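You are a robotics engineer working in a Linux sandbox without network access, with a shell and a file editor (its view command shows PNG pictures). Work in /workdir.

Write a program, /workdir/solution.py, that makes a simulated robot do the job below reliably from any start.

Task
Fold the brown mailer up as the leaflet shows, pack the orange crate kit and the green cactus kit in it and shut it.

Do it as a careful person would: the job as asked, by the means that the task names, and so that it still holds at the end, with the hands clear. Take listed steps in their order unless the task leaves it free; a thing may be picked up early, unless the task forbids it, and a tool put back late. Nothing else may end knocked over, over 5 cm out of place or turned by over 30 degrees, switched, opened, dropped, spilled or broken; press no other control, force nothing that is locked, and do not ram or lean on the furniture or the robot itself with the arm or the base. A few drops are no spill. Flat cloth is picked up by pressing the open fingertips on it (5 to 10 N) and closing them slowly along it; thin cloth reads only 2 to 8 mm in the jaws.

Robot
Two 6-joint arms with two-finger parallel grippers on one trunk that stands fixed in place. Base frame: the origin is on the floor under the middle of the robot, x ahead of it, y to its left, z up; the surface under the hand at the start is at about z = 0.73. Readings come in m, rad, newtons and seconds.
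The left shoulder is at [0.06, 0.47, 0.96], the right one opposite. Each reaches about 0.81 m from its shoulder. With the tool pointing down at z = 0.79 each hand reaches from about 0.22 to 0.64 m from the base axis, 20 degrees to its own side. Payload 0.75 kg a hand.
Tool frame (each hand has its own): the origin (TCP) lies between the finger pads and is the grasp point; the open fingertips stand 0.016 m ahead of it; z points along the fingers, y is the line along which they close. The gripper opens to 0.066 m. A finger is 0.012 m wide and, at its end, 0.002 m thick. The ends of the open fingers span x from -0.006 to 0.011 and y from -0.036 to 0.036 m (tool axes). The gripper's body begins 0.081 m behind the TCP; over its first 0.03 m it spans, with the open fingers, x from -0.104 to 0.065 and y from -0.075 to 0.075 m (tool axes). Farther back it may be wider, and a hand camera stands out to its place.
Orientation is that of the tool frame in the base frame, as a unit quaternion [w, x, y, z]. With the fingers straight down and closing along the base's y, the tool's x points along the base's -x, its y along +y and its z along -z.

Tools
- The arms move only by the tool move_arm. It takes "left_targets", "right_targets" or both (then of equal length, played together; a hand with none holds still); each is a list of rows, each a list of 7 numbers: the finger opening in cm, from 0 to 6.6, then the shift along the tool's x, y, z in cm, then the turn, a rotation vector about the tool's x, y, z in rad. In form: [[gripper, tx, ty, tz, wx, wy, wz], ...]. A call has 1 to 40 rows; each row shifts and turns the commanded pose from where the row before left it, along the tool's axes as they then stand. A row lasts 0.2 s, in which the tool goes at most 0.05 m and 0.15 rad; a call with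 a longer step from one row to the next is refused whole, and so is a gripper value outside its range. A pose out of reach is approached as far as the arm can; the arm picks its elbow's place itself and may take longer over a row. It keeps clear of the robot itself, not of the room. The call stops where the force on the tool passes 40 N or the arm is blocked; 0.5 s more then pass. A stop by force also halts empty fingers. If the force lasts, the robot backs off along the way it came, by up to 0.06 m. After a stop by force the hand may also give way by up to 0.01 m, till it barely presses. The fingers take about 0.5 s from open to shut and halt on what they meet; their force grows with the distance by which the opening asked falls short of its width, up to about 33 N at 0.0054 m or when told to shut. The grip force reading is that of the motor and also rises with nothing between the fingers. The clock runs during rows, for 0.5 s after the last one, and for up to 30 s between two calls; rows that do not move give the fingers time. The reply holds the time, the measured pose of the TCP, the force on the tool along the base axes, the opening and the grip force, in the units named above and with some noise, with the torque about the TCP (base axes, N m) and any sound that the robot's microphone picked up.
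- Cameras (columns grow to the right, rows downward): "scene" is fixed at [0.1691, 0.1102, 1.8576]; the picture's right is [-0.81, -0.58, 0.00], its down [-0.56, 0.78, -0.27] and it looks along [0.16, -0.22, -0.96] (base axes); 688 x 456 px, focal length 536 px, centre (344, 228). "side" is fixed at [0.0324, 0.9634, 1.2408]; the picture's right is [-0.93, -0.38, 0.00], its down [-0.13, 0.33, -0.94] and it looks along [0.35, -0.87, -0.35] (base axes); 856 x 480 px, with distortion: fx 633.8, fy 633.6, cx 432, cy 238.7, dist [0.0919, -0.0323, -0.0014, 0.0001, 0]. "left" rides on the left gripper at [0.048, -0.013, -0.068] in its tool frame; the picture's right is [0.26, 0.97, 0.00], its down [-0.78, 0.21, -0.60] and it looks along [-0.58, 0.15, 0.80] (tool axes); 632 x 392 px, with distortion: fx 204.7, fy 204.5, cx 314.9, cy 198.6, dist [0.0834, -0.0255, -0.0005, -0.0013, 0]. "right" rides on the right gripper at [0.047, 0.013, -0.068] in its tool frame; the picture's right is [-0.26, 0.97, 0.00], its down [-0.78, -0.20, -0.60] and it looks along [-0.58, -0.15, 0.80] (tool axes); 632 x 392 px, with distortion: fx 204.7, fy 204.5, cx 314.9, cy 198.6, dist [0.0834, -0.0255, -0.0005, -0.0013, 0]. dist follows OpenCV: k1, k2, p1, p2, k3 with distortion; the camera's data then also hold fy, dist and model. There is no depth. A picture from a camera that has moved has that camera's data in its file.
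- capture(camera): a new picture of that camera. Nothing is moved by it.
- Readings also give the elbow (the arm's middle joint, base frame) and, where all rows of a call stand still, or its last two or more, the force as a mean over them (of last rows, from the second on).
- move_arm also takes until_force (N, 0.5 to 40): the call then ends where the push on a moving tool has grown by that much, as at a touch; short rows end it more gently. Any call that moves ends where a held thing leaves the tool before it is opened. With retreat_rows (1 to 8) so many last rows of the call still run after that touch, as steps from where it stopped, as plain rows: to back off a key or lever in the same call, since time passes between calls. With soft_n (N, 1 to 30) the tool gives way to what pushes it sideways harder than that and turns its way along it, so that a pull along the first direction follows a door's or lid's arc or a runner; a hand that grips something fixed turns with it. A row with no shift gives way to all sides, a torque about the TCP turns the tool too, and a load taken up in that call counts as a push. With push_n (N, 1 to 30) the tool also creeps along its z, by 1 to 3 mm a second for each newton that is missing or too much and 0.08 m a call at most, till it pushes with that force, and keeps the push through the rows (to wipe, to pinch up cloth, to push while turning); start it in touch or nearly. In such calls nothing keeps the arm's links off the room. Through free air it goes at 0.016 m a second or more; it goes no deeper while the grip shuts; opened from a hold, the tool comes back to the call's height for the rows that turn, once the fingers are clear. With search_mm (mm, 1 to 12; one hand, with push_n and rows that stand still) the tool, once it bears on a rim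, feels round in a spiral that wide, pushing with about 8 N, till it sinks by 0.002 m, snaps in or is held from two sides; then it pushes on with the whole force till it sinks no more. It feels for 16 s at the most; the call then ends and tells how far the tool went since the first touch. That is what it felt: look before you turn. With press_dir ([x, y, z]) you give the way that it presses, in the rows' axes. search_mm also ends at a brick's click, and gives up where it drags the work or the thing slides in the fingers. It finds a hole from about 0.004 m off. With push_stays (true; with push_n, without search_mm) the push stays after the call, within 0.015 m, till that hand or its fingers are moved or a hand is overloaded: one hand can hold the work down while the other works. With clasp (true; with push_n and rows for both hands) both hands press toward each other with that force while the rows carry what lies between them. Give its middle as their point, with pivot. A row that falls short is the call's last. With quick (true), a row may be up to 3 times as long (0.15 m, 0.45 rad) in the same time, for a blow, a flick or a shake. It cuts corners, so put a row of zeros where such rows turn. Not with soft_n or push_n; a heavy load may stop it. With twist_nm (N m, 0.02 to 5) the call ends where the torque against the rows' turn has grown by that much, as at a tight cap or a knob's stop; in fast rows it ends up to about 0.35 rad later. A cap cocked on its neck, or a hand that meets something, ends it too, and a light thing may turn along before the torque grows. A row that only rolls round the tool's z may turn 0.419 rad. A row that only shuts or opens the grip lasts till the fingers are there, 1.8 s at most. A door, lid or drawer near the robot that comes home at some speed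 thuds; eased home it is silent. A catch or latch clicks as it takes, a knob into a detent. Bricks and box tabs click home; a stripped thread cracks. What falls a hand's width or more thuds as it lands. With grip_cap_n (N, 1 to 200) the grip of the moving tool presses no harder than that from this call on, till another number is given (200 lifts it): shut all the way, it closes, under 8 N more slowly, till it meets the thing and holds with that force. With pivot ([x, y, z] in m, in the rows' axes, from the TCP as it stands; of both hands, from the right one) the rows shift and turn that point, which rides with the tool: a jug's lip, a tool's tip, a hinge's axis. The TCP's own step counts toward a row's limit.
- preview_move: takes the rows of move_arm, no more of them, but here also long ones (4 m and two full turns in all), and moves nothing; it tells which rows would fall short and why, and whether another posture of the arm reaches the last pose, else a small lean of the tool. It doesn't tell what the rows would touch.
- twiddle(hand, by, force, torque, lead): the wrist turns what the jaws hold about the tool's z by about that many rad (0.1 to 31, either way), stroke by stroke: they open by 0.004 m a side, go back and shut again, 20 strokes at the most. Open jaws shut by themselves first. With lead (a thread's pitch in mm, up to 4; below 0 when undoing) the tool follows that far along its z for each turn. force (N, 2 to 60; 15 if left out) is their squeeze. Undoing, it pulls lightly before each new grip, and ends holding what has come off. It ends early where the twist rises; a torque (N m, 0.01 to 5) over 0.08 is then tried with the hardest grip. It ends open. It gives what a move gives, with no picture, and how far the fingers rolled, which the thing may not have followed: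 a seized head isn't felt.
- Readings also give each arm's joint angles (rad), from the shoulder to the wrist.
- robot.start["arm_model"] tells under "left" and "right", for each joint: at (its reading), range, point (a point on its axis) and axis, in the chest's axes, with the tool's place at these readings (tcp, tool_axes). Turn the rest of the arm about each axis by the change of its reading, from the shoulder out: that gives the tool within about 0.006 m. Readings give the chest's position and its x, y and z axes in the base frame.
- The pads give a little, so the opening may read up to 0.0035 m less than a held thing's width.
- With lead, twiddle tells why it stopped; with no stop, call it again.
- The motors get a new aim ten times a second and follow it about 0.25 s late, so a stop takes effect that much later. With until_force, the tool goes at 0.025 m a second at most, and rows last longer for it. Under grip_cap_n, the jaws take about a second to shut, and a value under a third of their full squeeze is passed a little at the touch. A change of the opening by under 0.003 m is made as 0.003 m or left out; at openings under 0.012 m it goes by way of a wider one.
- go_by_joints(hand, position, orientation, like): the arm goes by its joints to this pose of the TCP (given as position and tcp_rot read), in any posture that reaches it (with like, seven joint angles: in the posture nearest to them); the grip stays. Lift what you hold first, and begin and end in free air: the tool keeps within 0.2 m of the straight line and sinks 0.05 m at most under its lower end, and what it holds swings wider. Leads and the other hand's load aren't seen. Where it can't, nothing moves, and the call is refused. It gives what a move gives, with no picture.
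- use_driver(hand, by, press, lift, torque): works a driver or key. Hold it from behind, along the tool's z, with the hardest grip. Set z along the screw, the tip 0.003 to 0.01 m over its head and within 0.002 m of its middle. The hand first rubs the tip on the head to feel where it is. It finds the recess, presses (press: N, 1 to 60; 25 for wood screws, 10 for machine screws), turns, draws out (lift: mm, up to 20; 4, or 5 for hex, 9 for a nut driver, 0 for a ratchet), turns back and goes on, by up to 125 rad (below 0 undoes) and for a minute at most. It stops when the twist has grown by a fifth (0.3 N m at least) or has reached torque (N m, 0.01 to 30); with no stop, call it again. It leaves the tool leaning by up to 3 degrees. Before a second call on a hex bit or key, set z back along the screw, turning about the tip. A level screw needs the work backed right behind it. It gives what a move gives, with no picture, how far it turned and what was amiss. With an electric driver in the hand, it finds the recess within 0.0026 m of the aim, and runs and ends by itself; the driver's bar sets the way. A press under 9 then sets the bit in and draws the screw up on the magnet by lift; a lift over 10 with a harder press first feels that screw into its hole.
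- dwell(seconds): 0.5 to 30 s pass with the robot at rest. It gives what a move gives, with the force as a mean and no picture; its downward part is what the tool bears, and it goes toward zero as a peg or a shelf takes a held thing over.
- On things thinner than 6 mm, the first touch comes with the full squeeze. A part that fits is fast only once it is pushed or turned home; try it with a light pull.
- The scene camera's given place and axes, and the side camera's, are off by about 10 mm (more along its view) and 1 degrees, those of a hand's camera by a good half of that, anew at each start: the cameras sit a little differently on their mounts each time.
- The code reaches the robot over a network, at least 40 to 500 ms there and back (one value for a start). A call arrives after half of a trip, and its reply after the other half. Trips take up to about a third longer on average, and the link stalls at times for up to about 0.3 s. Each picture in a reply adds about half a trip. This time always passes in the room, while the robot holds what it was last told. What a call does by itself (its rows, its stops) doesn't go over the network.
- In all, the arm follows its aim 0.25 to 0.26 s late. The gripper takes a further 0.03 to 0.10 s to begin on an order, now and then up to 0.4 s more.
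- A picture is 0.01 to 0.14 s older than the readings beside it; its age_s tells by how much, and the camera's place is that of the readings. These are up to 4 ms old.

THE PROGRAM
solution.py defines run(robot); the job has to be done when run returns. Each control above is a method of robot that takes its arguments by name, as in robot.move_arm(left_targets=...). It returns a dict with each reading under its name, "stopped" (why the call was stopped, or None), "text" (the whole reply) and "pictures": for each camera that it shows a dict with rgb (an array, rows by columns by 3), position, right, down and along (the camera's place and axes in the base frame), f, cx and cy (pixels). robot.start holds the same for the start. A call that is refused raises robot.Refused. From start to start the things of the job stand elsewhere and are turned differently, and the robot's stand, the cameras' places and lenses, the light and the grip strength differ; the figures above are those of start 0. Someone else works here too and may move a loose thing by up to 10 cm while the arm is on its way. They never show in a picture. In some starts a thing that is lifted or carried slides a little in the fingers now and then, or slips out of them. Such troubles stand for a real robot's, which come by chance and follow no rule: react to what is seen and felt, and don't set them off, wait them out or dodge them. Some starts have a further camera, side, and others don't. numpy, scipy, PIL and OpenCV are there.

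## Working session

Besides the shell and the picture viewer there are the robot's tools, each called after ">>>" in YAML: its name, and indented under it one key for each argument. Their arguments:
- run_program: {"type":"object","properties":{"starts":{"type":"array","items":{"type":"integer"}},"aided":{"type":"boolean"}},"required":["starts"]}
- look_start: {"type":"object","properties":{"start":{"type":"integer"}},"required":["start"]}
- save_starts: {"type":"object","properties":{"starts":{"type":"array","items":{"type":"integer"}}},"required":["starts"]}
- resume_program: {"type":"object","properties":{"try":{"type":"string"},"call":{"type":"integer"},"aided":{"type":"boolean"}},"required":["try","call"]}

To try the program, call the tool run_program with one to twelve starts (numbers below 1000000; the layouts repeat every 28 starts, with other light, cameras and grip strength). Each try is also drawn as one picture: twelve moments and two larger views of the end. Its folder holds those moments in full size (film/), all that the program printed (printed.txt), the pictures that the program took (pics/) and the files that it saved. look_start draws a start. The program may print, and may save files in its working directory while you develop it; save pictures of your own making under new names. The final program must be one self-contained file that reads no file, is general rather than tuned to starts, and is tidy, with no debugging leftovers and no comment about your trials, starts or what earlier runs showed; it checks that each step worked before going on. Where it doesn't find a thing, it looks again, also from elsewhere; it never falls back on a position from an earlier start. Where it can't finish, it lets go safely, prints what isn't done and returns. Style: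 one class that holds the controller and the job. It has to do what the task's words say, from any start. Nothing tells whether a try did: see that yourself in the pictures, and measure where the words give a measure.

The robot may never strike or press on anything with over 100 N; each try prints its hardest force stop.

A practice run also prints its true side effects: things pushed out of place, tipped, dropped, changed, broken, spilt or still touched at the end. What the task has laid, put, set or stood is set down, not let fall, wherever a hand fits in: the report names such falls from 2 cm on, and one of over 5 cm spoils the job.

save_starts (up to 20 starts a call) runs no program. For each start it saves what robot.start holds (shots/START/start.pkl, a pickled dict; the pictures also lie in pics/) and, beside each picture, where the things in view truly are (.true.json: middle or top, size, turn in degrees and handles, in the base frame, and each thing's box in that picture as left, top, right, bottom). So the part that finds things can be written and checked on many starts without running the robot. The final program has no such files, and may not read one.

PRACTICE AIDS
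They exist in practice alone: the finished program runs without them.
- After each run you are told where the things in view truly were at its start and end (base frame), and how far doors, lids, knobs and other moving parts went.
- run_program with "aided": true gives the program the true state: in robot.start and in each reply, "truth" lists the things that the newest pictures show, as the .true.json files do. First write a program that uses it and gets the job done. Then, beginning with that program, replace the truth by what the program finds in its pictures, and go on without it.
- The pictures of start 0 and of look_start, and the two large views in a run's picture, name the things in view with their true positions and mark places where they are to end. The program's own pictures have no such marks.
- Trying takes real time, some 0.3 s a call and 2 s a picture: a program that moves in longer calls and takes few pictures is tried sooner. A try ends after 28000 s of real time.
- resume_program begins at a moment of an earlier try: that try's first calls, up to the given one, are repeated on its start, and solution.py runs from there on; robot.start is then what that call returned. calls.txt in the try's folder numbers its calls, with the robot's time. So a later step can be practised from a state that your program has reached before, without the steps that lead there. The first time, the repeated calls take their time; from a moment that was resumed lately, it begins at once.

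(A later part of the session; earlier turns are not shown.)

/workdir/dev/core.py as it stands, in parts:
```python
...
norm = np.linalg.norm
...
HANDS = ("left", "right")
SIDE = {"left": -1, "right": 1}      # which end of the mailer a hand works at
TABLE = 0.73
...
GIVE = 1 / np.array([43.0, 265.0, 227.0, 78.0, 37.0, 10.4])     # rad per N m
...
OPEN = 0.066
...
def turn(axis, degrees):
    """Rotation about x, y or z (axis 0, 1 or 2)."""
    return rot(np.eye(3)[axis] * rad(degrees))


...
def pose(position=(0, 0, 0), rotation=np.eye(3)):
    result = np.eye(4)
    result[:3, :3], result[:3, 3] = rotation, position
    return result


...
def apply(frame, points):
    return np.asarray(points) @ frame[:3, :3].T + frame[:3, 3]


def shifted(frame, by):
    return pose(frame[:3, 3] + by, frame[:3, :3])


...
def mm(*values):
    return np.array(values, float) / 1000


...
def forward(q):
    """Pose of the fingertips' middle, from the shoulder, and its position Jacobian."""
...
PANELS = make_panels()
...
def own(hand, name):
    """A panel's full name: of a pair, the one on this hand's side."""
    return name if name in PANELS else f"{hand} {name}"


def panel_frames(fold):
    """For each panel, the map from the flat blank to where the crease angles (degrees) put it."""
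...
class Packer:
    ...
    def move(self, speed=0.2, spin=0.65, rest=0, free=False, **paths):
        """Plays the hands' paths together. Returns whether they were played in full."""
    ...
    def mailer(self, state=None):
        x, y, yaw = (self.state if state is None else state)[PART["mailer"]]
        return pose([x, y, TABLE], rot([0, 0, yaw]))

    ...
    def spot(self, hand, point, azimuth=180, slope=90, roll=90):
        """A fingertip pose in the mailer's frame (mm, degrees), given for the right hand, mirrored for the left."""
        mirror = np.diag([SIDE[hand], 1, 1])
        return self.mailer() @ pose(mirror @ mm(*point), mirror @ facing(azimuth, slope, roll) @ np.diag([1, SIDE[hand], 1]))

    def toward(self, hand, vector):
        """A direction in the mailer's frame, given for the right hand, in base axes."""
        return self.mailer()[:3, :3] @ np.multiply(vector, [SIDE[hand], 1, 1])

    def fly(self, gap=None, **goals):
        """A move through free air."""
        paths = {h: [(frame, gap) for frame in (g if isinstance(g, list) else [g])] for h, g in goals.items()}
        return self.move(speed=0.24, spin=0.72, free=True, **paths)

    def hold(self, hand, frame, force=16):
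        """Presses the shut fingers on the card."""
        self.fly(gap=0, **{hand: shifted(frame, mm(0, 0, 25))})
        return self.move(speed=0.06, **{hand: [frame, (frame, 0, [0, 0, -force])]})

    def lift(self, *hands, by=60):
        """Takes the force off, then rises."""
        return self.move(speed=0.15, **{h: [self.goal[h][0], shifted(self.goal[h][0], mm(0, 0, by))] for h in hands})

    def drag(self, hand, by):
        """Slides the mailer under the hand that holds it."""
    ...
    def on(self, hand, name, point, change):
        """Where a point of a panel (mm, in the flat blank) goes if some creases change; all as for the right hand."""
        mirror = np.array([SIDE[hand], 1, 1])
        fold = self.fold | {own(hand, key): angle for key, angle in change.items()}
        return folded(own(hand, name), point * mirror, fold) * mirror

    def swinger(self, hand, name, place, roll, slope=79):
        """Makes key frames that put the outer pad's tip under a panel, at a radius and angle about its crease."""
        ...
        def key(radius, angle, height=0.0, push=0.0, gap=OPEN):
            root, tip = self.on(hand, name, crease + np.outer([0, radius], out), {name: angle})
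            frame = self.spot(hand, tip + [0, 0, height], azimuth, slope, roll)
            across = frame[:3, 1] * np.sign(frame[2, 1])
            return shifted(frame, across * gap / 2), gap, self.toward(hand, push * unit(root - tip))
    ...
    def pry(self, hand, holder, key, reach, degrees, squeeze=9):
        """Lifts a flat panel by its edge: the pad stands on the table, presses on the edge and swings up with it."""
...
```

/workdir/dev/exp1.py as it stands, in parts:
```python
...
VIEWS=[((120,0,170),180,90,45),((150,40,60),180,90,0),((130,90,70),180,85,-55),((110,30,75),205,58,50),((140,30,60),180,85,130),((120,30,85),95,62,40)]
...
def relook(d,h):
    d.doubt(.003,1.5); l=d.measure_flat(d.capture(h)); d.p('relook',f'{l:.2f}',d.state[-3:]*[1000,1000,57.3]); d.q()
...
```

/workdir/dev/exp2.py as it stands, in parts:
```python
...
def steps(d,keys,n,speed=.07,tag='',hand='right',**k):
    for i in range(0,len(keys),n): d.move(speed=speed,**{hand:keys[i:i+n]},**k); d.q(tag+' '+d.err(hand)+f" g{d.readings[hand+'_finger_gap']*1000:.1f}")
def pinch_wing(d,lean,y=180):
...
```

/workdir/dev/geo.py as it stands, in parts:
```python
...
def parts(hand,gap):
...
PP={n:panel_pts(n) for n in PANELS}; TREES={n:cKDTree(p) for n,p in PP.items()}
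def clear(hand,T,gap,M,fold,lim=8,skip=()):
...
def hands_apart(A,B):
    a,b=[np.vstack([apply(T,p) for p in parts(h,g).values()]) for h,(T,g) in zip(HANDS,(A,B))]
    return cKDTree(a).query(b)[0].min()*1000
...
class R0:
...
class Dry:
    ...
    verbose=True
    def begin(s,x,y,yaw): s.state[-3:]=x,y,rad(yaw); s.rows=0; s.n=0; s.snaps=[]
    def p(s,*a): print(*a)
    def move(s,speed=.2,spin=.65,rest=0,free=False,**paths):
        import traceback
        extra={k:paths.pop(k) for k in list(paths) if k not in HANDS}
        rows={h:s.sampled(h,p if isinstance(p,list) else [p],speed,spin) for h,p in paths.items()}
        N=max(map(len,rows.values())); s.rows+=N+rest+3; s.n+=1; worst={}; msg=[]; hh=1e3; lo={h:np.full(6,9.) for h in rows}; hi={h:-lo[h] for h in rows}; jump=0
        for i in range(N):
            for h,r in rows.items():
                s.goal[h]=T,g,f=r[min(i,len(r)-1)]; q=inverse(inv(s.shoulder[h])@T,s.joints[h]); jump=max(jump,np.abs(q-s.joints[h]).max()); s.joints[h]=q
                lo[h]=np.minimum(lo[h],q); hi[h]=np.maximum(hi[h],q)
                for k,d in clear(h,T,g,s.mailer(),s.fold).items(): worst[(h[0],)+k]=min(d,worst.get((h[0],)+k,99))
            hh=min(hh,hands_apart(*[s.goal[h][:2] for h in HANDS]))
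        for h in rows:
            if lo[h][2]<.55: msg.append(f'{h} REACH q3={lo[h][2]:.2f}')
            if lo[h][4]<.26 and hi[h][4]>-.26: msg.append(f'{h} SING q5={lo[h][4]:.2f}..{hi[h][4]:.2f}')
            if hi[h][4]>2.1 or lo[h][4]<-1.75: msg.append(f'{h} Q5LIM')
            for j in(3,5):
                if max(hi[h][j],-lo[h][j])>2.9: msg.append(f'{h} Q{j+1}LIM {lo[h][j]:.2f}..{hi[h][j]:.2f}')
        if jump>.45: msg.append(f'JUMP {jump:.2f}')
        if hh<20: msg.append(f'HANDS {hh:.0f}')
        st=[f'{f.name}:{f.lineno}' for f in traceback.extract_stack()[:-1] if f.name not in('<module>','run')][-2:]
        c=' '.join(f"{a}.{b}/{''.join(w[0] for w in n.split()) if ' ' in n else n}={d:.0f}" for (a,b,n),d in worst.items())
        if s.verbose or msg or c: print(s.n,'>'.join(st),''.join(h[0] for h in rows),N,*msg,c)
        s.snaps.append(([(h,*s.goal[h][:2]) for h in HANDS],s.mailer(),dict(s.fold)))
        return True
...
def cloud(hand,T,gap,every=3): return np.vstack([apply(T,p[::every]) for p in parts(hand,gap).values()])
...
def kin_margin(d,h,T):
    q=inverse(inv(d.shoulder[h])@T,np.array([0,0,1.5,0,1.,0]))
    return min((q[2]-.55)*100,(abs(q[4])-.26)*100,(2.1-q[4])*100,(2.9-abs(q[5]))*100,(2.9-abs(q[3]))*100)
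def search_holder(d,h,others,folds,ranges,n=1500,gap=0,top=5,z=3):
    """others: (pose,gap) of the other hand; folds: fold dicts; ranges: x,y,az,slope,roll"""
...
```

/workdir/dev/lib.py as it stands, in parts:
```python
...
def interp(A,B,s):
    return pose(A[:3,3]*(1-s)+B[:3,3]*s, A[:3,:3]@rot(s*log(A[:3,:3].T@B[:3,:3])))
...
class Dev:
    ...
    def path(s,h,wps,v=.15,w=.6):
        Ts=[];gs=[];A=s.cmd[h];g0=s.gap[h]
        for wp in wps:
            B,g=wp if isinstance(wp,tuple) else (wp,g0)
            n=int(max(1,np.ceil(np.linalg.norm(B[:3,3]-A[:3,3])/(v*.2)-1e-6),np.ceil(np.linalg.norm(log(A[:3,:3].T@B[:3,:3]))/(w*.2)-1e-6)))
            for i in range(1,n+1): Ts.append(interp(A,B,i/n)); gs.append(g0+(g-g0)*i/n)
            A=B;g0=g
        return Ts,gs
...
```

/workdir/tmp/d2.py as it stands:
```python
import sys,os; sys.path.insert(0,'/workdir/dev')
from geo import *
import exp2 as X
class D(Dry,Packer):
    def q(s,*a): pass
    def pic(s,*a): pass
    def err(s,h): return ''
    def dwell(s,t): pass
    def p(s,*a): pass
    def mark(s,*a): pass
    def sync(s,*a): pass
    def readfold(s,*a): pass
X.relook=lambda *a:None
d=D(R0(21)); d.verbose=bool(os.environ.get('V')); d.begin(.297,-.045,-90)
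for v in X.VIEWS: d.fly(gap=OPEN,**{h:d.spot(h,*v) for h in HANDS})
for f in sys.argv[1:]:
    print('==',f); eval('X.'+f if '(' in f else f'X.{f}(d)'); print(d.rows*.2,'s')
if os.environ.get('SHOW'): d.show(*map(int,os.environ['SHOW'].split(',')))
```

```bash
cd /workdir && python3 - <<'E'
s=open('dev/geo.py').read()
s=s.replace("return min((q[2]-.55)*100,","return min((q[2]-.55)*100,(1.15-q[1])*200,")
s=s.replace("""lo[h]=np.minimum(lo[h],q); hi[h]=np.maximum(hi[h],q)""","""lo[h]=np.minimum(lo[h],q); hi[h]=np.maximum(hi[h],q)
                s.cmd[h]=s.shoulder[h]@forward(q+GIVE*(forward(q)[1].T@f))[0],g""")
s=s.replace("""            hh=min(hh,hands_apart(*[s.goal[h][:2] for h in HANDS]))""","""            hh=min(hh,hands_apart(*[s.goal[h][:2] for h in HANDS]))
            if hh<70 and len(s.cmd)==2: ca=min(ca,hands_apart(*[s.cmd[h] for h in HANDS]))""").replace("hh=1e3;","hh=ca=1e3;")
s=s.replace("if hh<20: msg.append(f'HANDS {hh:.0f}')","if hh<20 or ca<12: msg.append(f'HANDS {hh:.0f} cmd {ca:.0f}')")
s=s.replace("            if hi[h][4]>2.1","            if hi[h][1]>1.14: msg.append(f'{h} Q2LIM {hi[h][1]:.2f}')\n            if hi[h][4]>2.1")
s=s.replace("s.rows=0; s.n=0;","s.rows=0; s.n=0; s.cmd={};")
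open('dev/geo.py','w').write(s)
E
cat > tmp/s1.py <<'E'
import sys; sys.path.insert(0,'/workdir/dev')
from geo import *
class D(Dry,Packer): pass
d=D(R0(21)); d.begin(.385,-.04,-90); d.fold={'back':38,'right wing':52}
for roll in (90,-90):
    print('pry roll',roll); key=d.swinger('left','front',45,roll)
    O=[key(r,a) for r,a in[(70,0)]+[(63.5,a) for a in(20,40,60,80)]+[(83,80)]]
    print([round(kin_margin(d,'left',k[0])) for k in O])
    search_holder(d,'right',[(k[0],k[1]) for k in O],[d.fold|{'front':a} for a in range(10,86,10)],[(-45,-10),(-15,20),(90,270),(40,90),(-130,215)],top=3,n=1000)
d.fold={'back':82,'lid':-35,'right wing':52}
for w,h in (('left','right'),):
  for roll in (-90,90):
    print('over roll',w,roll); key=d.swinger(w,'front',55,roll)
    O=[key(52,a,gap=.025) for a in range(30,171,20)]
    print([round(kin_margin(d,w,k[0])) for k in O])
    search_holder(d,h,[(k[0],k[1]) for k in O],[d.fold|{'front':a} for a in range(10,166,10)],[(-30,72),(-15,32),(90,270),(40,90),(-130,215)],top=3,n=1000)
E
python3 tmp/s1.py
```

```text
pry roll 90
[1, 4, 7, 12, 16, 17]
[-10.  11. 199.  57. 197.] min,kin+15,hand-8,card,table [22. 69. 23. 22. 27.]
[-12.  -7. 196.  43. -58.] min,kin+15,hand-8,card,table [17. 68. 17. 17. 20.]
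[-24.  -0. 189.  41.  57.] min,kin+15,hand-8,card,table [11. 60. 11. 12. 16.]
pry roll -90
[64, 69, 73, 71, 65, 64]
[-14.  11. 197.  61. 206.] min,kin+15,hand-8,card,table [25. 67. 25. 26. 37.]
[-10.   2. 210.  62. 215.] min,kin+15,hand-8,card,table [21. 65. 21. 25. 43.]
[-14.  13. 180.  45.  34.] min,kin+15,hand-8,card,table [19. 47. 24. 19. 25.]
over roll left -90
[65, 69, 73, 74, 69, 63, 54, 45]
[ 72.  27. 178.  51.  83.] min,kin+15,hand-8,card,table [12. 46. 14. 12. 31.]
[ 72.  15. 192.  47.  92.] min,kin+15,hand-8,card,table [ 8. 66. 22.  8. 23.]
[ 72.  20. 184.  60. 192.] min,kin+15,hand-8,card,table [ 7. 48. 21.  7. 35.]
over roll left 90
[3, 6, 10, 14, 18, 20, 22, 23]
[ 63.  32. 170.  53.  94.] min,kin+15,hand-8,card,table [12. 34. 50. 12. 35.]
[ 53.  32. 157.  68. 204.] min,kin+15,hand-8,card,table [11. 25. 17. 11. 54.]
[ 72.  25. 173.  40. 107.] min,kin+15,hand-8,card,table [ 7. 57. inf  8.  7.]
```

```bash
cd /workdir && cat > tmp/s1.py <<'E'
import sys; sys.path.insert(0,'/workdir/dev')
from geo import *
class D(Dry,Packer): pass
d=D(R0(21)); d.begin(.385,-.04,-90); d.fold={'back':32,'right wing':52}
for w,h in (('left','right'),):
  for roll in (-90,):
    print('over roll',w,roll); key=d.swinger(w,'front',55,roll)
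    O=[key(52,a,gap=.025) for a in range(30,171,20)]
    search_holder(d,h,[(k[0],k[1]) for k in O],[d.fold|{'front':a} for a in range(10,166,10)],[(-30,65),(-15,26),(90,270),(40,90),(-130,215)],top=3,n=1000)
T=[(28,135,8,185),(45,110,8,188),(65,85,8,195),(90,62,12,205),(110,52,22,210),(135,48,32,210),(165,46,42,210)]
H=d.spot('left',(0,-30,3),90,82,180)
for a,r,sl,az in T:
    P=d.spot('right',d.on('right','back',(45,56.5+r,-3),{'back':a}),az,sl,0); pitch=min(a,80)
    f=d.fold|{'back':a,'lid':pitch-a,'front':80}
    print(a,round(kin_margin(d,'right',P)),{k:round(v) for k,v in clear('right',P,0,d.mailer(),f,lim=16).items()},{k:round(v) for k,v in clear('left',H,0,d.mailer(),f,lim=12).items()},round(hands_apart((H,0),(P,0))))
print(kin_margin(d,'left',H))
E
python3 tmp/s1.py
```

```text
over roll left -90
[ 65.  26. 204.  49.  44.] min,kin+15,hand-8,card,table [17. 75. 33. 17. 35.]
[  65.   23.  250.   66. -130.] min,kin+15,hand-8,card,table [12. 49. 23. 12. 59.]
[ 65.  16. 215.  43.  38.] min,kin+15,hand-8,card,table [10. 58. 38. 10. 23.]
28 -21 {('f+', 'lid'): -1, ('f+', 'right wing'): 0, ('f-', 'lid'): -1, ('f-', 'right wing'): 0, ('cam', 'table'): 13} {('f+', 'front'): 5, ('f-', 'front'): 5} 154
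45 6 {('f+', 'lid'): -1, ('f+', 'right wing'): -1, ('f-', 'lid'): -1, ('f-', 'right wing'): 0} {('f+', 'front'): 5, ('f-', 'front'): 5} 126
65 13 {('f+', 'lid'): -1, ('f+', 'right wing'): 0, ('f-', 'lid'): 1, ('f-', 'right wing'): 2} {('f+', 'front'): 5, ('f-', 'front'): 5} 89
90 12 {('f+', 'back'): 1, ('f+', 'lid'): 0, ('f+', 'right back ear'): 4, ('f+', 'right wing'): 1, ('f-', 'back'): 3, ('f-', 'lid'): 2} {('f+', 'front'): 5, ('f-', 'front'): 5} 65
110 24 {('f+', 'back'): 1, ('f+', 'lid'): 5, ('f+', 'right wing'): 6, ('f-', 'back'): 2, ('f-', 'lid'): 7} {('f+', 'front'): 5, ('f-', 'front'): 5} 61
135 43 {('f+', 'back'): 0, ('f-', 'back'): 1, ('d405', 'lid'): 12, ('d405', 'tuck'): 0} {('f+', 'front'): 5, ('f-', 'front'): 5, ('cam', 'lid'): 0} 56
165 53 {('f+', 'back'): 0, ('f+', 'lid'): 7, ('f+', 'right wing'): 7, ('f-', 'back'): 1, ('d405', 'lid'): 5, ('d405', 'tuck'): 0, ('d405', 'right wing'): 12} {('f+', 'front'): 5, ('f-', 'front'): 5, ('cam', 'lid'): 0, ('cam', 'tuck'): 10} 35
15.59505899319329
```

```bash
cd /workdir && cat >> dev/geo.py <<'E'
def best_orientation(d,h,point,fold,ranges,other=None,touch=(),n=500,gap=0,near=None):
    """orientation with most clearance; fingers may touch the panels in `touch`"""
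    M=d.mailer(); F=panel_frames(fold); PS=parts(h,gap)
    def tree(names): return cKDTree(np.vstack([apply(M@F[k],PP[k]) for k in names if not np.allclose(F[k],np.eye(4))]+[np.full((1,3),9.)]))
    TA=tree(PANELS); TF=tree([k for k in PANELS if k not in touch]); TH=cKDTree(cloud(*other)) if other else None
    B=np.vstack([p[::2] for k,p in PS.items() if k[0]!='f']); Fi=np.vstack([p[::2] for k,p in PS.items() if k[0]=='f'])
    def score(v):
        T=d.spot(h,point,*v); k=kin_margin(d,h,T); b=apply(T,B); f=apply(T,Fi)
        s=(k+12,TA.query(b,distance_upper_bound=.05)[0].min()*1000,TF.query(f,distance_upper_bound=.05)[0].min()*1000+12,(b[:,2].min()-TABLE)*1000,TH.query(b,distance_upper_bound=.06)[0].min()*1000-8 if TH else 99)
        return (min(min(s),25)-(0 if near is None else .08*norm(v-near)),*s)
    R=np.array(ranges,float); rng=np.random.default_rng(0); V=rng.uniform(R[:,0],R[:,1],(n//2,3)); S=[score(v) for v in V]
    for it in range(8):
        best=np.argsort([-s[0] for s in S])[:6]; N=np.clip(V[rng.choice(best,n//16)]+rng.normal(0,1,(n//16,3))*(R[:,1]-R[:,0])*.04,R[:,0],R[:,1])
        V=np.vstack([V,N]); S+=[score(v) for v in N]
    i=np.argmax([s[0] for s in S]); print(np.round(point),np.round(V[i]),'kin+12,body,finger+12,table,hand-8',np.round(S[i][1:])); return V[i]
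E
cat > tmp/s1.py <<'E'
import sys; sys.path.insert(0,'/workdir/dev')
from geo import *
class D(Dry,Packer): pass
d=D(R0(21)); d.begin(.375,-.05,-90); d.fold={'back':42,'right wing':52,'front':36}
H=d.spot('left',(0,-30,3),90,58,-90); print(kin_margin(d,'left',H))
v=None
for a,r,pitch in [(42,110,42),(60,90,60),(80,72,80),(100,60,100),(120,55,120),(140,52,106),(165,50,97)]:
    f=d.fold|{'back':a,'lid':pitch-a}
    print(a,{k:round(x) for k,x in clear('left',H,0,d.mailer(),f,lim=16).items()},end=' ')
    v=best_orientation(d,'right',d.on('right','back',(48,56.5+r,-3),{'back':a}),f,[(180,250),(0,70),(-20,100)],('left',H,0),('back',) if a>90 else ('back','lid','right wing'),near=v)
E
python3 tmp/s1.py
```

```text
23.682821363168483
42 {} [ 48. 141.  72.] [189.  12.  24.] kin+12,body,finger+12,table,hand-8 [27. 27. 50. 37. inf]
60 {} [ 48. 105.  77.] [196.  16.  22.] kin+12,body,finger+12,table,hand-8 [42. 26. 42. 49. inf]
80 {} [48. 73. 72.] [201.  22.  24.] kin+12,body,finger+12,table,hand-8 [54. 25. 29. 54. inf]
100 {} [48. 51. 61.] [201.  22.  23.] kin+12,body,finger+12,table,hand-8 [61. 18. 17. 44. inf]
120 {('rail', 'lid'): 1, ('rail', 'tuck'): 2, ('d405', 'right wing'): 10} [48. 33. 51.] [205.  28.  24.] kin+12,body,finger+12,table,hand-8 [65. 21. 21. 44. inf]
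140 {('rail', 'lid'): 1, ('rail', 'tuck'): 8, ('d405', 'right wing'): 9} [48. 20. 38.] [206.  33.  27.] kin+12,body,finger+12,table,hand-8 [71. 24. 24. 42. 52.]
165 {('rail', 'lid'): 0, ('rail', 'tuck'): 1, ('d405', 'right wing'): 7} [48.  9. 19.] [207.  38.  28.] kin+12,body,finger+12,table,hand-8 [71. 26. 25. 31. 36.]
```

```bash
cd /workdir && cat > tmp/s1.py <<'E'
import sys; sys.path.insert(0,'/workdir/dev')
from geo import *
class D(Dry,Packer): pass
d=D(R0(21)); d.begin(.36,-.04,-90)
base={'back':83,'lid':-33,'right wing':52,'front':83}
for h,o in (HANDS[::-1],HANDS):
  d.fold=dict(base)
  if h=='left': d.fold|={'right front ear':88,'right back ear':88}
  H=d.spot(o,(30,0,3),180,70,180); print(h,'holder',kin_margin(d,o,H),clear(o,H,0,d.mailer(),d.fold,lim=20))
  for ear,s in (('front ear',-1),('back ear',1)):
    for roll in (0,90,135,180,-90):
      out=[]
      for a,az,sl in [(-25,180,60),(0,180,60),(45,180,62),(90,180,65),(130,180-s*30,66),(168,180-s*60,65)]:
        f=d.fold|{own(h,ear):max(a,0)}
        T=d.spot(h,d.on(h,ear,(125,s*73,-3),{ear:a}),az,sl,roll+az-180)
        c=clear(h,T,0,d.mailer(),f,lim=14,skip=(own(h,ear),))
        out.append(f"{a}:k{kin_margin(d,h,T):.0f} h{hands_apart(*[(T,0),(H,0)][::-SIDE[h]]):.0f} "+','.join(f"{k}/{''.join(w[0] for w in n.split())}={v:.0f}" for (k,n),v in c.items()))
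      print(' ',ear,roll,' | '.join(out))
    d.fold[own(h,ear)]=88
E
python3 tmp/s1.py
```

```text
right holder 40.81686532366523 {('rail', 'lid'): np.float64(6.338403575224752), ('rail', 'left wing'): np.float64(4.601541351675989)}
  front ear 0 -25:k12 h108  | 0:k14 h105  | 45:k17 h86  | 90:k20 h57 rail/rw=3 | 130:k51 h26 rail/rw=-1 | 168:k78 h3 rail/b=12,rail/l=11,rail/rw=3
  front ear 90 -25:k12 h125  | 0:k15 h124  | 45:k17 h106  | 90:k20 h75 d405/rw=4 | 130:k51 h37 d405/l=-1,d405/rw=-0 | 168:k78 h3 f-/f=7,d405/b=10,d405/l=-1,d405/rbe=12,d405/rw=-1
  front ear 135 -25:k12 h124  | 0:k15 h125  | 45:k17 h112  | 90:k20 h82 rail/rw=14 | 130:k50 h44  | 168:k78 h8 d405/rbe=9,d405/rw=2
  front ear 180 -25:k12 h123  | 0:k14 h122  | 45:k17 h105  | 90:k19 h73 rail/rw=8 | 130:k50 h37 rail/rw=1 | 168:k77 h5 rail/b=11,rail/l=11,rail/rbe=13,rail/rw=-0
  front ear -90 -25:k12 h127 d405/p=0 | 0:k14 h126 d405/p=7 | 45:k16 h107  | 90:k19 h75  | 130:k5 h38 cam/rw=3 | 168:k26 h3 f+/f=7,cam/rw=9
  back ear 0 -25:k37 h96 d405/rw=-0 | 0:k35 h98 d405/rw=0 | 45:k29 h85 d405/rw=9 | 90:k27 h57 rail/rw=1 | 130:k5 h30 f+/rfe=7,rail/rw=-1 | 168:k12 h4 rail/f=12,rail/rw=9
  back ear 90 -25:k38 h117 rail/rw=0 | 0:k35 h119 rail/rw=1 | 45:k29 h106 rail/rw=6 | 90:k28 h75 d405/rw=11 | 130:k5 h39 d405/l=14,d405/rw=-0 | 168:k12 h4 f-/b=7,d405/rw=-0
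  back ear 135 -25:k37 h113 cam/rw=5 | 0:k35 h116  | 45:k29 h104 rail/rw=0 | 90:k27 h74 rail/rw=-0 | 130:k4 h41 f-/rfe=7 | 168:k11 h11 f+/b=7,d405/rw=-1
  back ear 180 -25:k37 h123 cam/rw=10 | 0:k34 h122 cam/rw=6 | 45:k29 h105 cam/rw=2 | 90:k27 h73 rail/rw=7 | 130:k4 h40 f-/rfe=7,rail/rw=-0 | 168:k4 h9 rail/f=11,rail/rfe=13,rail/rw=4
  back ear -90 -25:k37 h115 rail/rw=-1 | 0:k34 h118 rail/rw=-0 | 45:k28 h106 rail/rw=11 | 90:k26 h75  | 130:k4 h39 cam/rw=-0 | 168:k11 h3 f+/b=7,d405/f=9,d405/rfe=12,cam/rw=1
left holder 28.047508359611385 {('rail', 'lid'): np.float64(6.338403575224754), ('rail', 'right wing'): np.float64(0.14330151926204437)}
  front ear 0 -25:k8 h108  | 0:k10 h105  | 45:k17 h86  | 90:k24 h57  | 130:k59 h26 rail/lw=13 | 168:k45 h3 rail/b=12,rail/l=11,rail/lw=11
  front ear 90 -25:k8 h125  | 0:k11 h124  | 45:k17 h106  | 90:k25 h75 d405/lw=9 | 130:k59 h37 d405/l=-1,d405/lw=-0 | 168:k45 h3 f+/f=7,d405/b=10,d405/l=-1,d405/lbe=12,d405/lw=-1
  front ear 135 -25:k8 h124  | 0:k11 h125  | 45:k17 h112  | 90:k24 h82  | 130:k58 h44  | 168:k47 h8 d405/lbe=9,d405/lw=5
  front ear 180 -25:k7 h123  | 0:k10 h122  | 45:k16 h105  | 90:k23 h73  | 130:k58 h37 rail/lw=12 | 168:k48 h5 rail/b=11,rail/l=11,rail/lbe=13,rail/lw=10
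  front ear -90 -25:k7 h127 d405/p=0 | 0:k10 h126 d405/p=7 | 45:k16 h107  | 90:k12 h75  | 130:k27 h38  | 168:k44 h3 f-/f=7
  back ear 0 -25:k38 h96  | 0:k34 h98  | 45:k30 h85 rail/lw=8 | 90:k32 h57 rail/lw=6 | 130:k18 h30 f-/lfe=7 | 168:k31 h4 rail/f=12
  back ear 90 -25:k38 h117 f-/lw=2,rail/lw=5 | 0:k35 h119  | 45:k30 h106 d405/lw=11 | 90:k32 h75 d405/lw=-1 | 130:k18 h39 d405/l=14,d405/lw=2 | 168:k31 h4 f+/b=7,d405/lw=14
  back ear 135 -25:k38 h113 f-/lw=2,rail/lw=-1 | 0:k34 h116 rail/lw=1 | 45:k30 h104 rail/lw=7 | 90:k32 h74  | 130:k17 h41 f+/lfe=7 | 168:k30 h11 f-/b=7
  back ear 180 -25:k37 h123 cam/lw=-1 | 0:k34 h122 cam/lw=7 | 45:k29 h105 rail/lw=14 | 90:k31 h73 rail/lw=6 | 130:k17 h40 f+/lfe=7 | 168:k4 h9 rail/f=11,rail/lfe=13
  back ear -90 -25:k37 h115 f+/lw=2,rail/lw=10 | 0:k34 h118  | 45:k29 h106  | 90:k12 h75 cam/lw=8 | 130:k17 h39  | 168:k30 h3 f-/b=7,d405/f=9,d405/lfe=12
```

```bash
cd /workdir && cat > dev/exp3.py <<'E'
from core import *
from exp1 import calibrate,relook,VIEWS
from exp2 import steps,pinch_wing
def start(d,x=.338,y=-.035):
    d.fly(left=d.spot('left',(100,0,100)),right=d.spot('right',(170,0,100)))
    d.hold('left',d.spot('left',(20,45,3),185,68,80)); d.q('held')
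    d.drag('left',np.r_[x-d.state[-3],y-d.state[-2],0]); d.q('dragged'); d.lift('left',by=25)
def lift_lid(d,top=98):
    d.hold('left',d.spot('left',(40,170,3),150,55,60))
    d.fly(gap=OPEN,right=d.spot('right',(135,120,70),180,79,90)); relook(d,'right'); d.sync(True)
    d.pry('right','left',d.swinger('right','wing',183,90),55.5,80); d.q('released'); d.fold['right wing']=36
    wk=pinch_wing(d,6)
    d.lift('left',by=30); d.hold('left',d.spot('left',(45,-15,3),175,50,0))
    def at(a):
        p=d.on('right','wing',(76.5+22,180,1.5),{'back':a,'wing':90}); return d.spot('right',p,90,84-.62*a,0),0
    steps(d,[at(a) for a in np.linspace(0,top,11)[1:]],5); steps(d,[at(a) for a in np.linspace(top,42,6)[1:]],5)
    d.move(right=(at(42)[0],.03),rest=2); d.q('opened'); d.fold.update({'back':42,'right wing':52})
    d.move(right=[(at(42)[0]@pose(mm(0,0,-60)),.05)]); d.q('left it'); d.pic('right')
    d.drag('left',np.r_[.376-d.state[-3],-.05-d.state[-2],0]); d.q('dragged'); d.sync(); d.lift('left',by=40); d.mark('lid')
def pry_front(d):
    d.fly(gap=OPEN,left=[d.spot('left',(130,-40,100),180,85,0),d.spot('left',(130,-70,90),90,79,-90)],right=[d.spot('right',(130,30,170),180,80,100),d.spot('right',(60,0,90),195,65,200)])
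    d.hold('right',d.spot('right',(-14,10,3),197,61,206))
    d.fly(gap=OPEN,left=d.spot('left',(55,-90,60),90,79,-90)); d.sync(); d.pic('left')
    d.pry('left','right',d.swinger('left','front',42,-90),63.5,80); d.q('released'); d.fold['front']=36; d.pic('left')
    d.lift('right',by=50); d.mark('pried')
PUSH=np.array([(42,110,189,12,24),(60,90,196,16,22),(80,72,201,22,24),(100,60,202,23,24),(120,55,205,28,24),(140,52,206,33,27),(170,50,207,39,28)],float)
def back(d,top=168):
    d.sync(); d.readfold('back'); b=d.fold['back']
    def at(a,x=48,off=3):
        r,az,sl,roll=[np.interp(a,PUSH[:,0],c) for c in PUSH.T[1:]]
        push=np.interp(a,[b,90,115,130],[0,2,2.5,5])
        return d.spot('right',d.on('right','back',(x,56.5+r,-off),{'back':a,'lid':0}),az,sl,roll),0,push*d.toward('right',turn(0,a)[:,2])
    d.fly(gap=0,right=[d.spot('right',(120,0,120),190,60,120),d.spot('right',(170,80,110),190,30,40),at(b-10,160)[0]])
    d.fly(gap=0,left=d.spot('left',(30,-35,80),90,65,-90)); d.hold('left',d.spot('left',(0,-30,3),90,58,-90),18); d.pic('left'); d.pic('right')
    d.move(speed=.1,right=[at(b-10)[0]]); d.q('in'); f=dict(d.fold); d.fold.update(back=0)
    A=np.arange(b,top+1,9); steps(d,[at(a) for a in A],3); d.dwell(2); d.q('top '+d.err('left')); d.pic('scene')
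    steps(d,[at(a)[0] for a in np.linspace(top,70,8)[1:]],4,speed=.1); d.move(right=at(70,160)[0])
    d.fold.update({'back':83,'lid':-33}); d.q('out'); d.pic('left'); d.pic('right'); d.lift('left',by=70); d.mark('back')
def front(d,top=170):
    d.sync(); d.readfold('back','lid')
    d.fly(left=d.spot('left',(55,-95,80),90,79,-90),right=[d.spot('right',(180,40,110),190,40,50),d.spot('right',(100,20,90),180,55,80)])
    d.hold('right',d.spot('right',(70,25,3),178,51,83))
    key=d.swinger('left','front',45,-90)
    d.move(speed=.1,left=[key(80,45),key(74,18),key(52,24)]); d.q('under'); d.fold['front']=0
    steps(d,[key(52,a,gap=.025 if a>50 else .04) for a in range(30,top+1,10)],3,hand='left'); d.dwell(2); d.q('top')
    d.move(speed=.1,left=[key(54,a,gap=.03) for a in range(top-10,69,-20)]+[key(80,70)]); d.q('back'); d.fold['front']=83
    d.lift('right',by=75); d.fly(left=d.spot('left',(130,-70,130),90,79,-90)); d.pic('left'); d.pic('right'); d.pic('scene'); d.q(); d.mark('front')
def ear(d,h,name,holder,top=172):
    o=HANDS[h=='left']; s=1 if name=='back ear' else -1; d.sync()
    az1,sl1,roll=(125,67,0) if s>0 else (215,57,120)
    def at(a,z=0,r=42):
        az=np.interp(a,[90,165],[180,az1]); sl=np.interp(a,[30,90,165],[60,66,sl1])
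        return shifted(d.spot(h,d.on(h,name,(85+r,s*73,-3),{name:a,'back':90,'front':90}),az,sl,roll+az-180),mm(0,0,z))
    d.fly(gap=0,**{h:[d.spot(h,(150,0,100),180,65,roll)],o:d.spot(o,(holder[0]+20,holder[1],100),*holder[2:])})
    d.fly(**{o:d.spot(o,(holder[0]-10,holder[1],35),*holder[2:])}); d.hold(o,d.spot(o,(*holder[:2],3),*holder[2:]))
    d.fly(**{h:[shifted(at(-32,45,50),d.toward(h,mm(30,0,0))),at(-32,0,50)]}); d.q('behind'); d.fold[own(h,name)]=-90
    steps(d,[at(a) for a in np.linspace(-15,top,12)],3,hand=h); d.dwell(1.5); d.q('top')
    d.move(speed=.1,**{h:[at(a) for a in np.linspace(top,70,6)[1:]]}); d.fold[own(h,name)]=86
    d.fly(**{h:shifted(at(70,80),d.toward(h,mm(30,0,0)))}); d.q('done'); d.pic(h); d.lift(o,by=80); d.pic(o)
def ears(d):
    ear(d,'right','back ear',(58,-10,180,62,180)); ear(d,'right','front ear',(58,-10,180,62,180)); d.mark('ears1')
    ear(d,'left','back ear',(42,-10,180,68,180)); ear(d,'left','front ear',(42,-10,180,68,180)); d.pic('scene'); d.mark('ears')
def A(d): start(d); lift_lid(d); pry_front(d); back(d); front(d); ears(d)
E
sed -i 's/import exp2 as X/import exp3 as X/' tmp/d2.py; python3 tmp/d2.py A
```

```text
== A
20 lift_lid:12>pinch_wing:13 r 6 r.f-/rw=2
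21 lift_lid:12>pinch_wing:15 r 7 r.f+/rw=-1 r.f-/rw=-1
25 lift_lid:16>steps:8 r 10 r.f+/rw=-1 r.f-/rw=-1
36 pry:607>fly:565 l 1 l.rail/plate=13
37 pry_front:24>pry:608 l 5 l.rail/plate=7
38 pry_front:24>pry:614 lr 3 HANDS 27 cmd 1 l.rail/plate=13
39 pry_front:24>pry:616 lr 13 HANDS 27 cmd 2 
41 pry_front:25>lift:574 r 4 HANDS 10 cmd 10 
42 back:33>fly:565 r 24 HANDS 5 cmd 5 
46 A:63>back:35 r 6 right Q2LIM 1.16 
59 A:63>front:44 l 6 l.rail/plate=10 l.f-/front=-1
63 front:45>steps:8 l 3 HANDS 18 cmd 33 
64 front:45>steps:8 l 3 HANDS 8 cmd 17 
65 A:63>front:46 l 7 HANDS 9 cmd 23 
66 front:47>lift:574 r 5 r.d405/rw=2
68 ear:54>fly:565 rl 22 left Q6LIM -2.92..3.12 JUMP 6.04 
72 ear:56>fly:565 r 4 r.d405/rw=-0
73 ear:57>steps:8 r 4 r.d405/rw=-0
75 ear:57>steps:8 r 3 r.rail/rw=-0
76 ear:57>steps:8 r 3 HANDS 13 cmd 37 r.rail/rw=-0
77 ears:61>ear:58 r 5 r.rail/rw=-1
88 ear:57>steps:8 r 3 r.d405/rw=7
94 hold:569>fly:565 r 1 r.rail/rw=-0
95 ear:55>hold:570 r 5 r.rail/rw=-0 r.f+/rfe=1 r.f-/rfe=1
98 ear:57>steps:8 l 3 l.rail/lw=7
99 ear:57>steps:8 l 3 l.rail/lw=6
100 ear:57>steps:8 l 3 HANDS 3 cmd 23 
101 ears:62>ear:58 l 5 HANDS 14 cmd 32 l.rail/lw=7
103 ear:59>lift:574 r 5 r.f+/rfe=1 r.f-/rfe=1 r.rail/rw=-0
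106 hold:569>fly:565 r 1 r.rail/rw=-0
107 ear:55>hold:570 r 5 r.rail/rw=-0 r.f+/rfe=1 r.f-/rfe=1
112 ear:57>steps:8 l 3 l.d405/lw=2
113 ears:62>ear:58 l 5 l.d405/lw=3
115 ear:59>lift:574 r 5 r.f+/rfe=1 r.f-/rfe=1 r.rail/rw=-0
188.4 s
```

```bash
cd /workdir; ls; ls src dev tmp runs | head -150
```

```text
dev
pics
runs
shots
solution.py
src
start0
tmp
dev:
__pycache__
build.py
core.py
dbg.py
exp1.py
exp2.py
exp3.py
flat.py
geo.py
kin.py
lib.py
mock.py
tile.py

runs:
003_start6
004_start6
005_start6
006_start6
007_start6
008_start6
009_start34
009_start6
009_start62
010_start118
010_start34
010_start6
010_start62
010_start90
011_start18
011_start21
011_start23
011_start6
012_start105
012_start21
012_start49
012_start77
013_start77
014_start77
015_start105
015_start49
015_start77
016_start105
016_start49
016_start77
017_start49
017_start77
018_start21

src:
a_base.py
b_mailer.py
c_vision.py
l_init.py
m_motion.py
n_seeing.py
o_hands.py

tmp:
a.png
avg.npy
avg.py
avg2.npy
c.py
cal11.pkl
cal11b.pkl
cal62.pkl
d1.py
d2.py
f1.py
f2.py
f3.py
f4.py
f5.py
f6.py
f7.py
f8.py
g.py
g1.py
j.py
j2.py
j3.py
lay.py
lay2.py
m0.png
m1.png
m2.png
mont.py
ortho.py
pl.py
pv.py
s1.py
t1.py
t2.py
```

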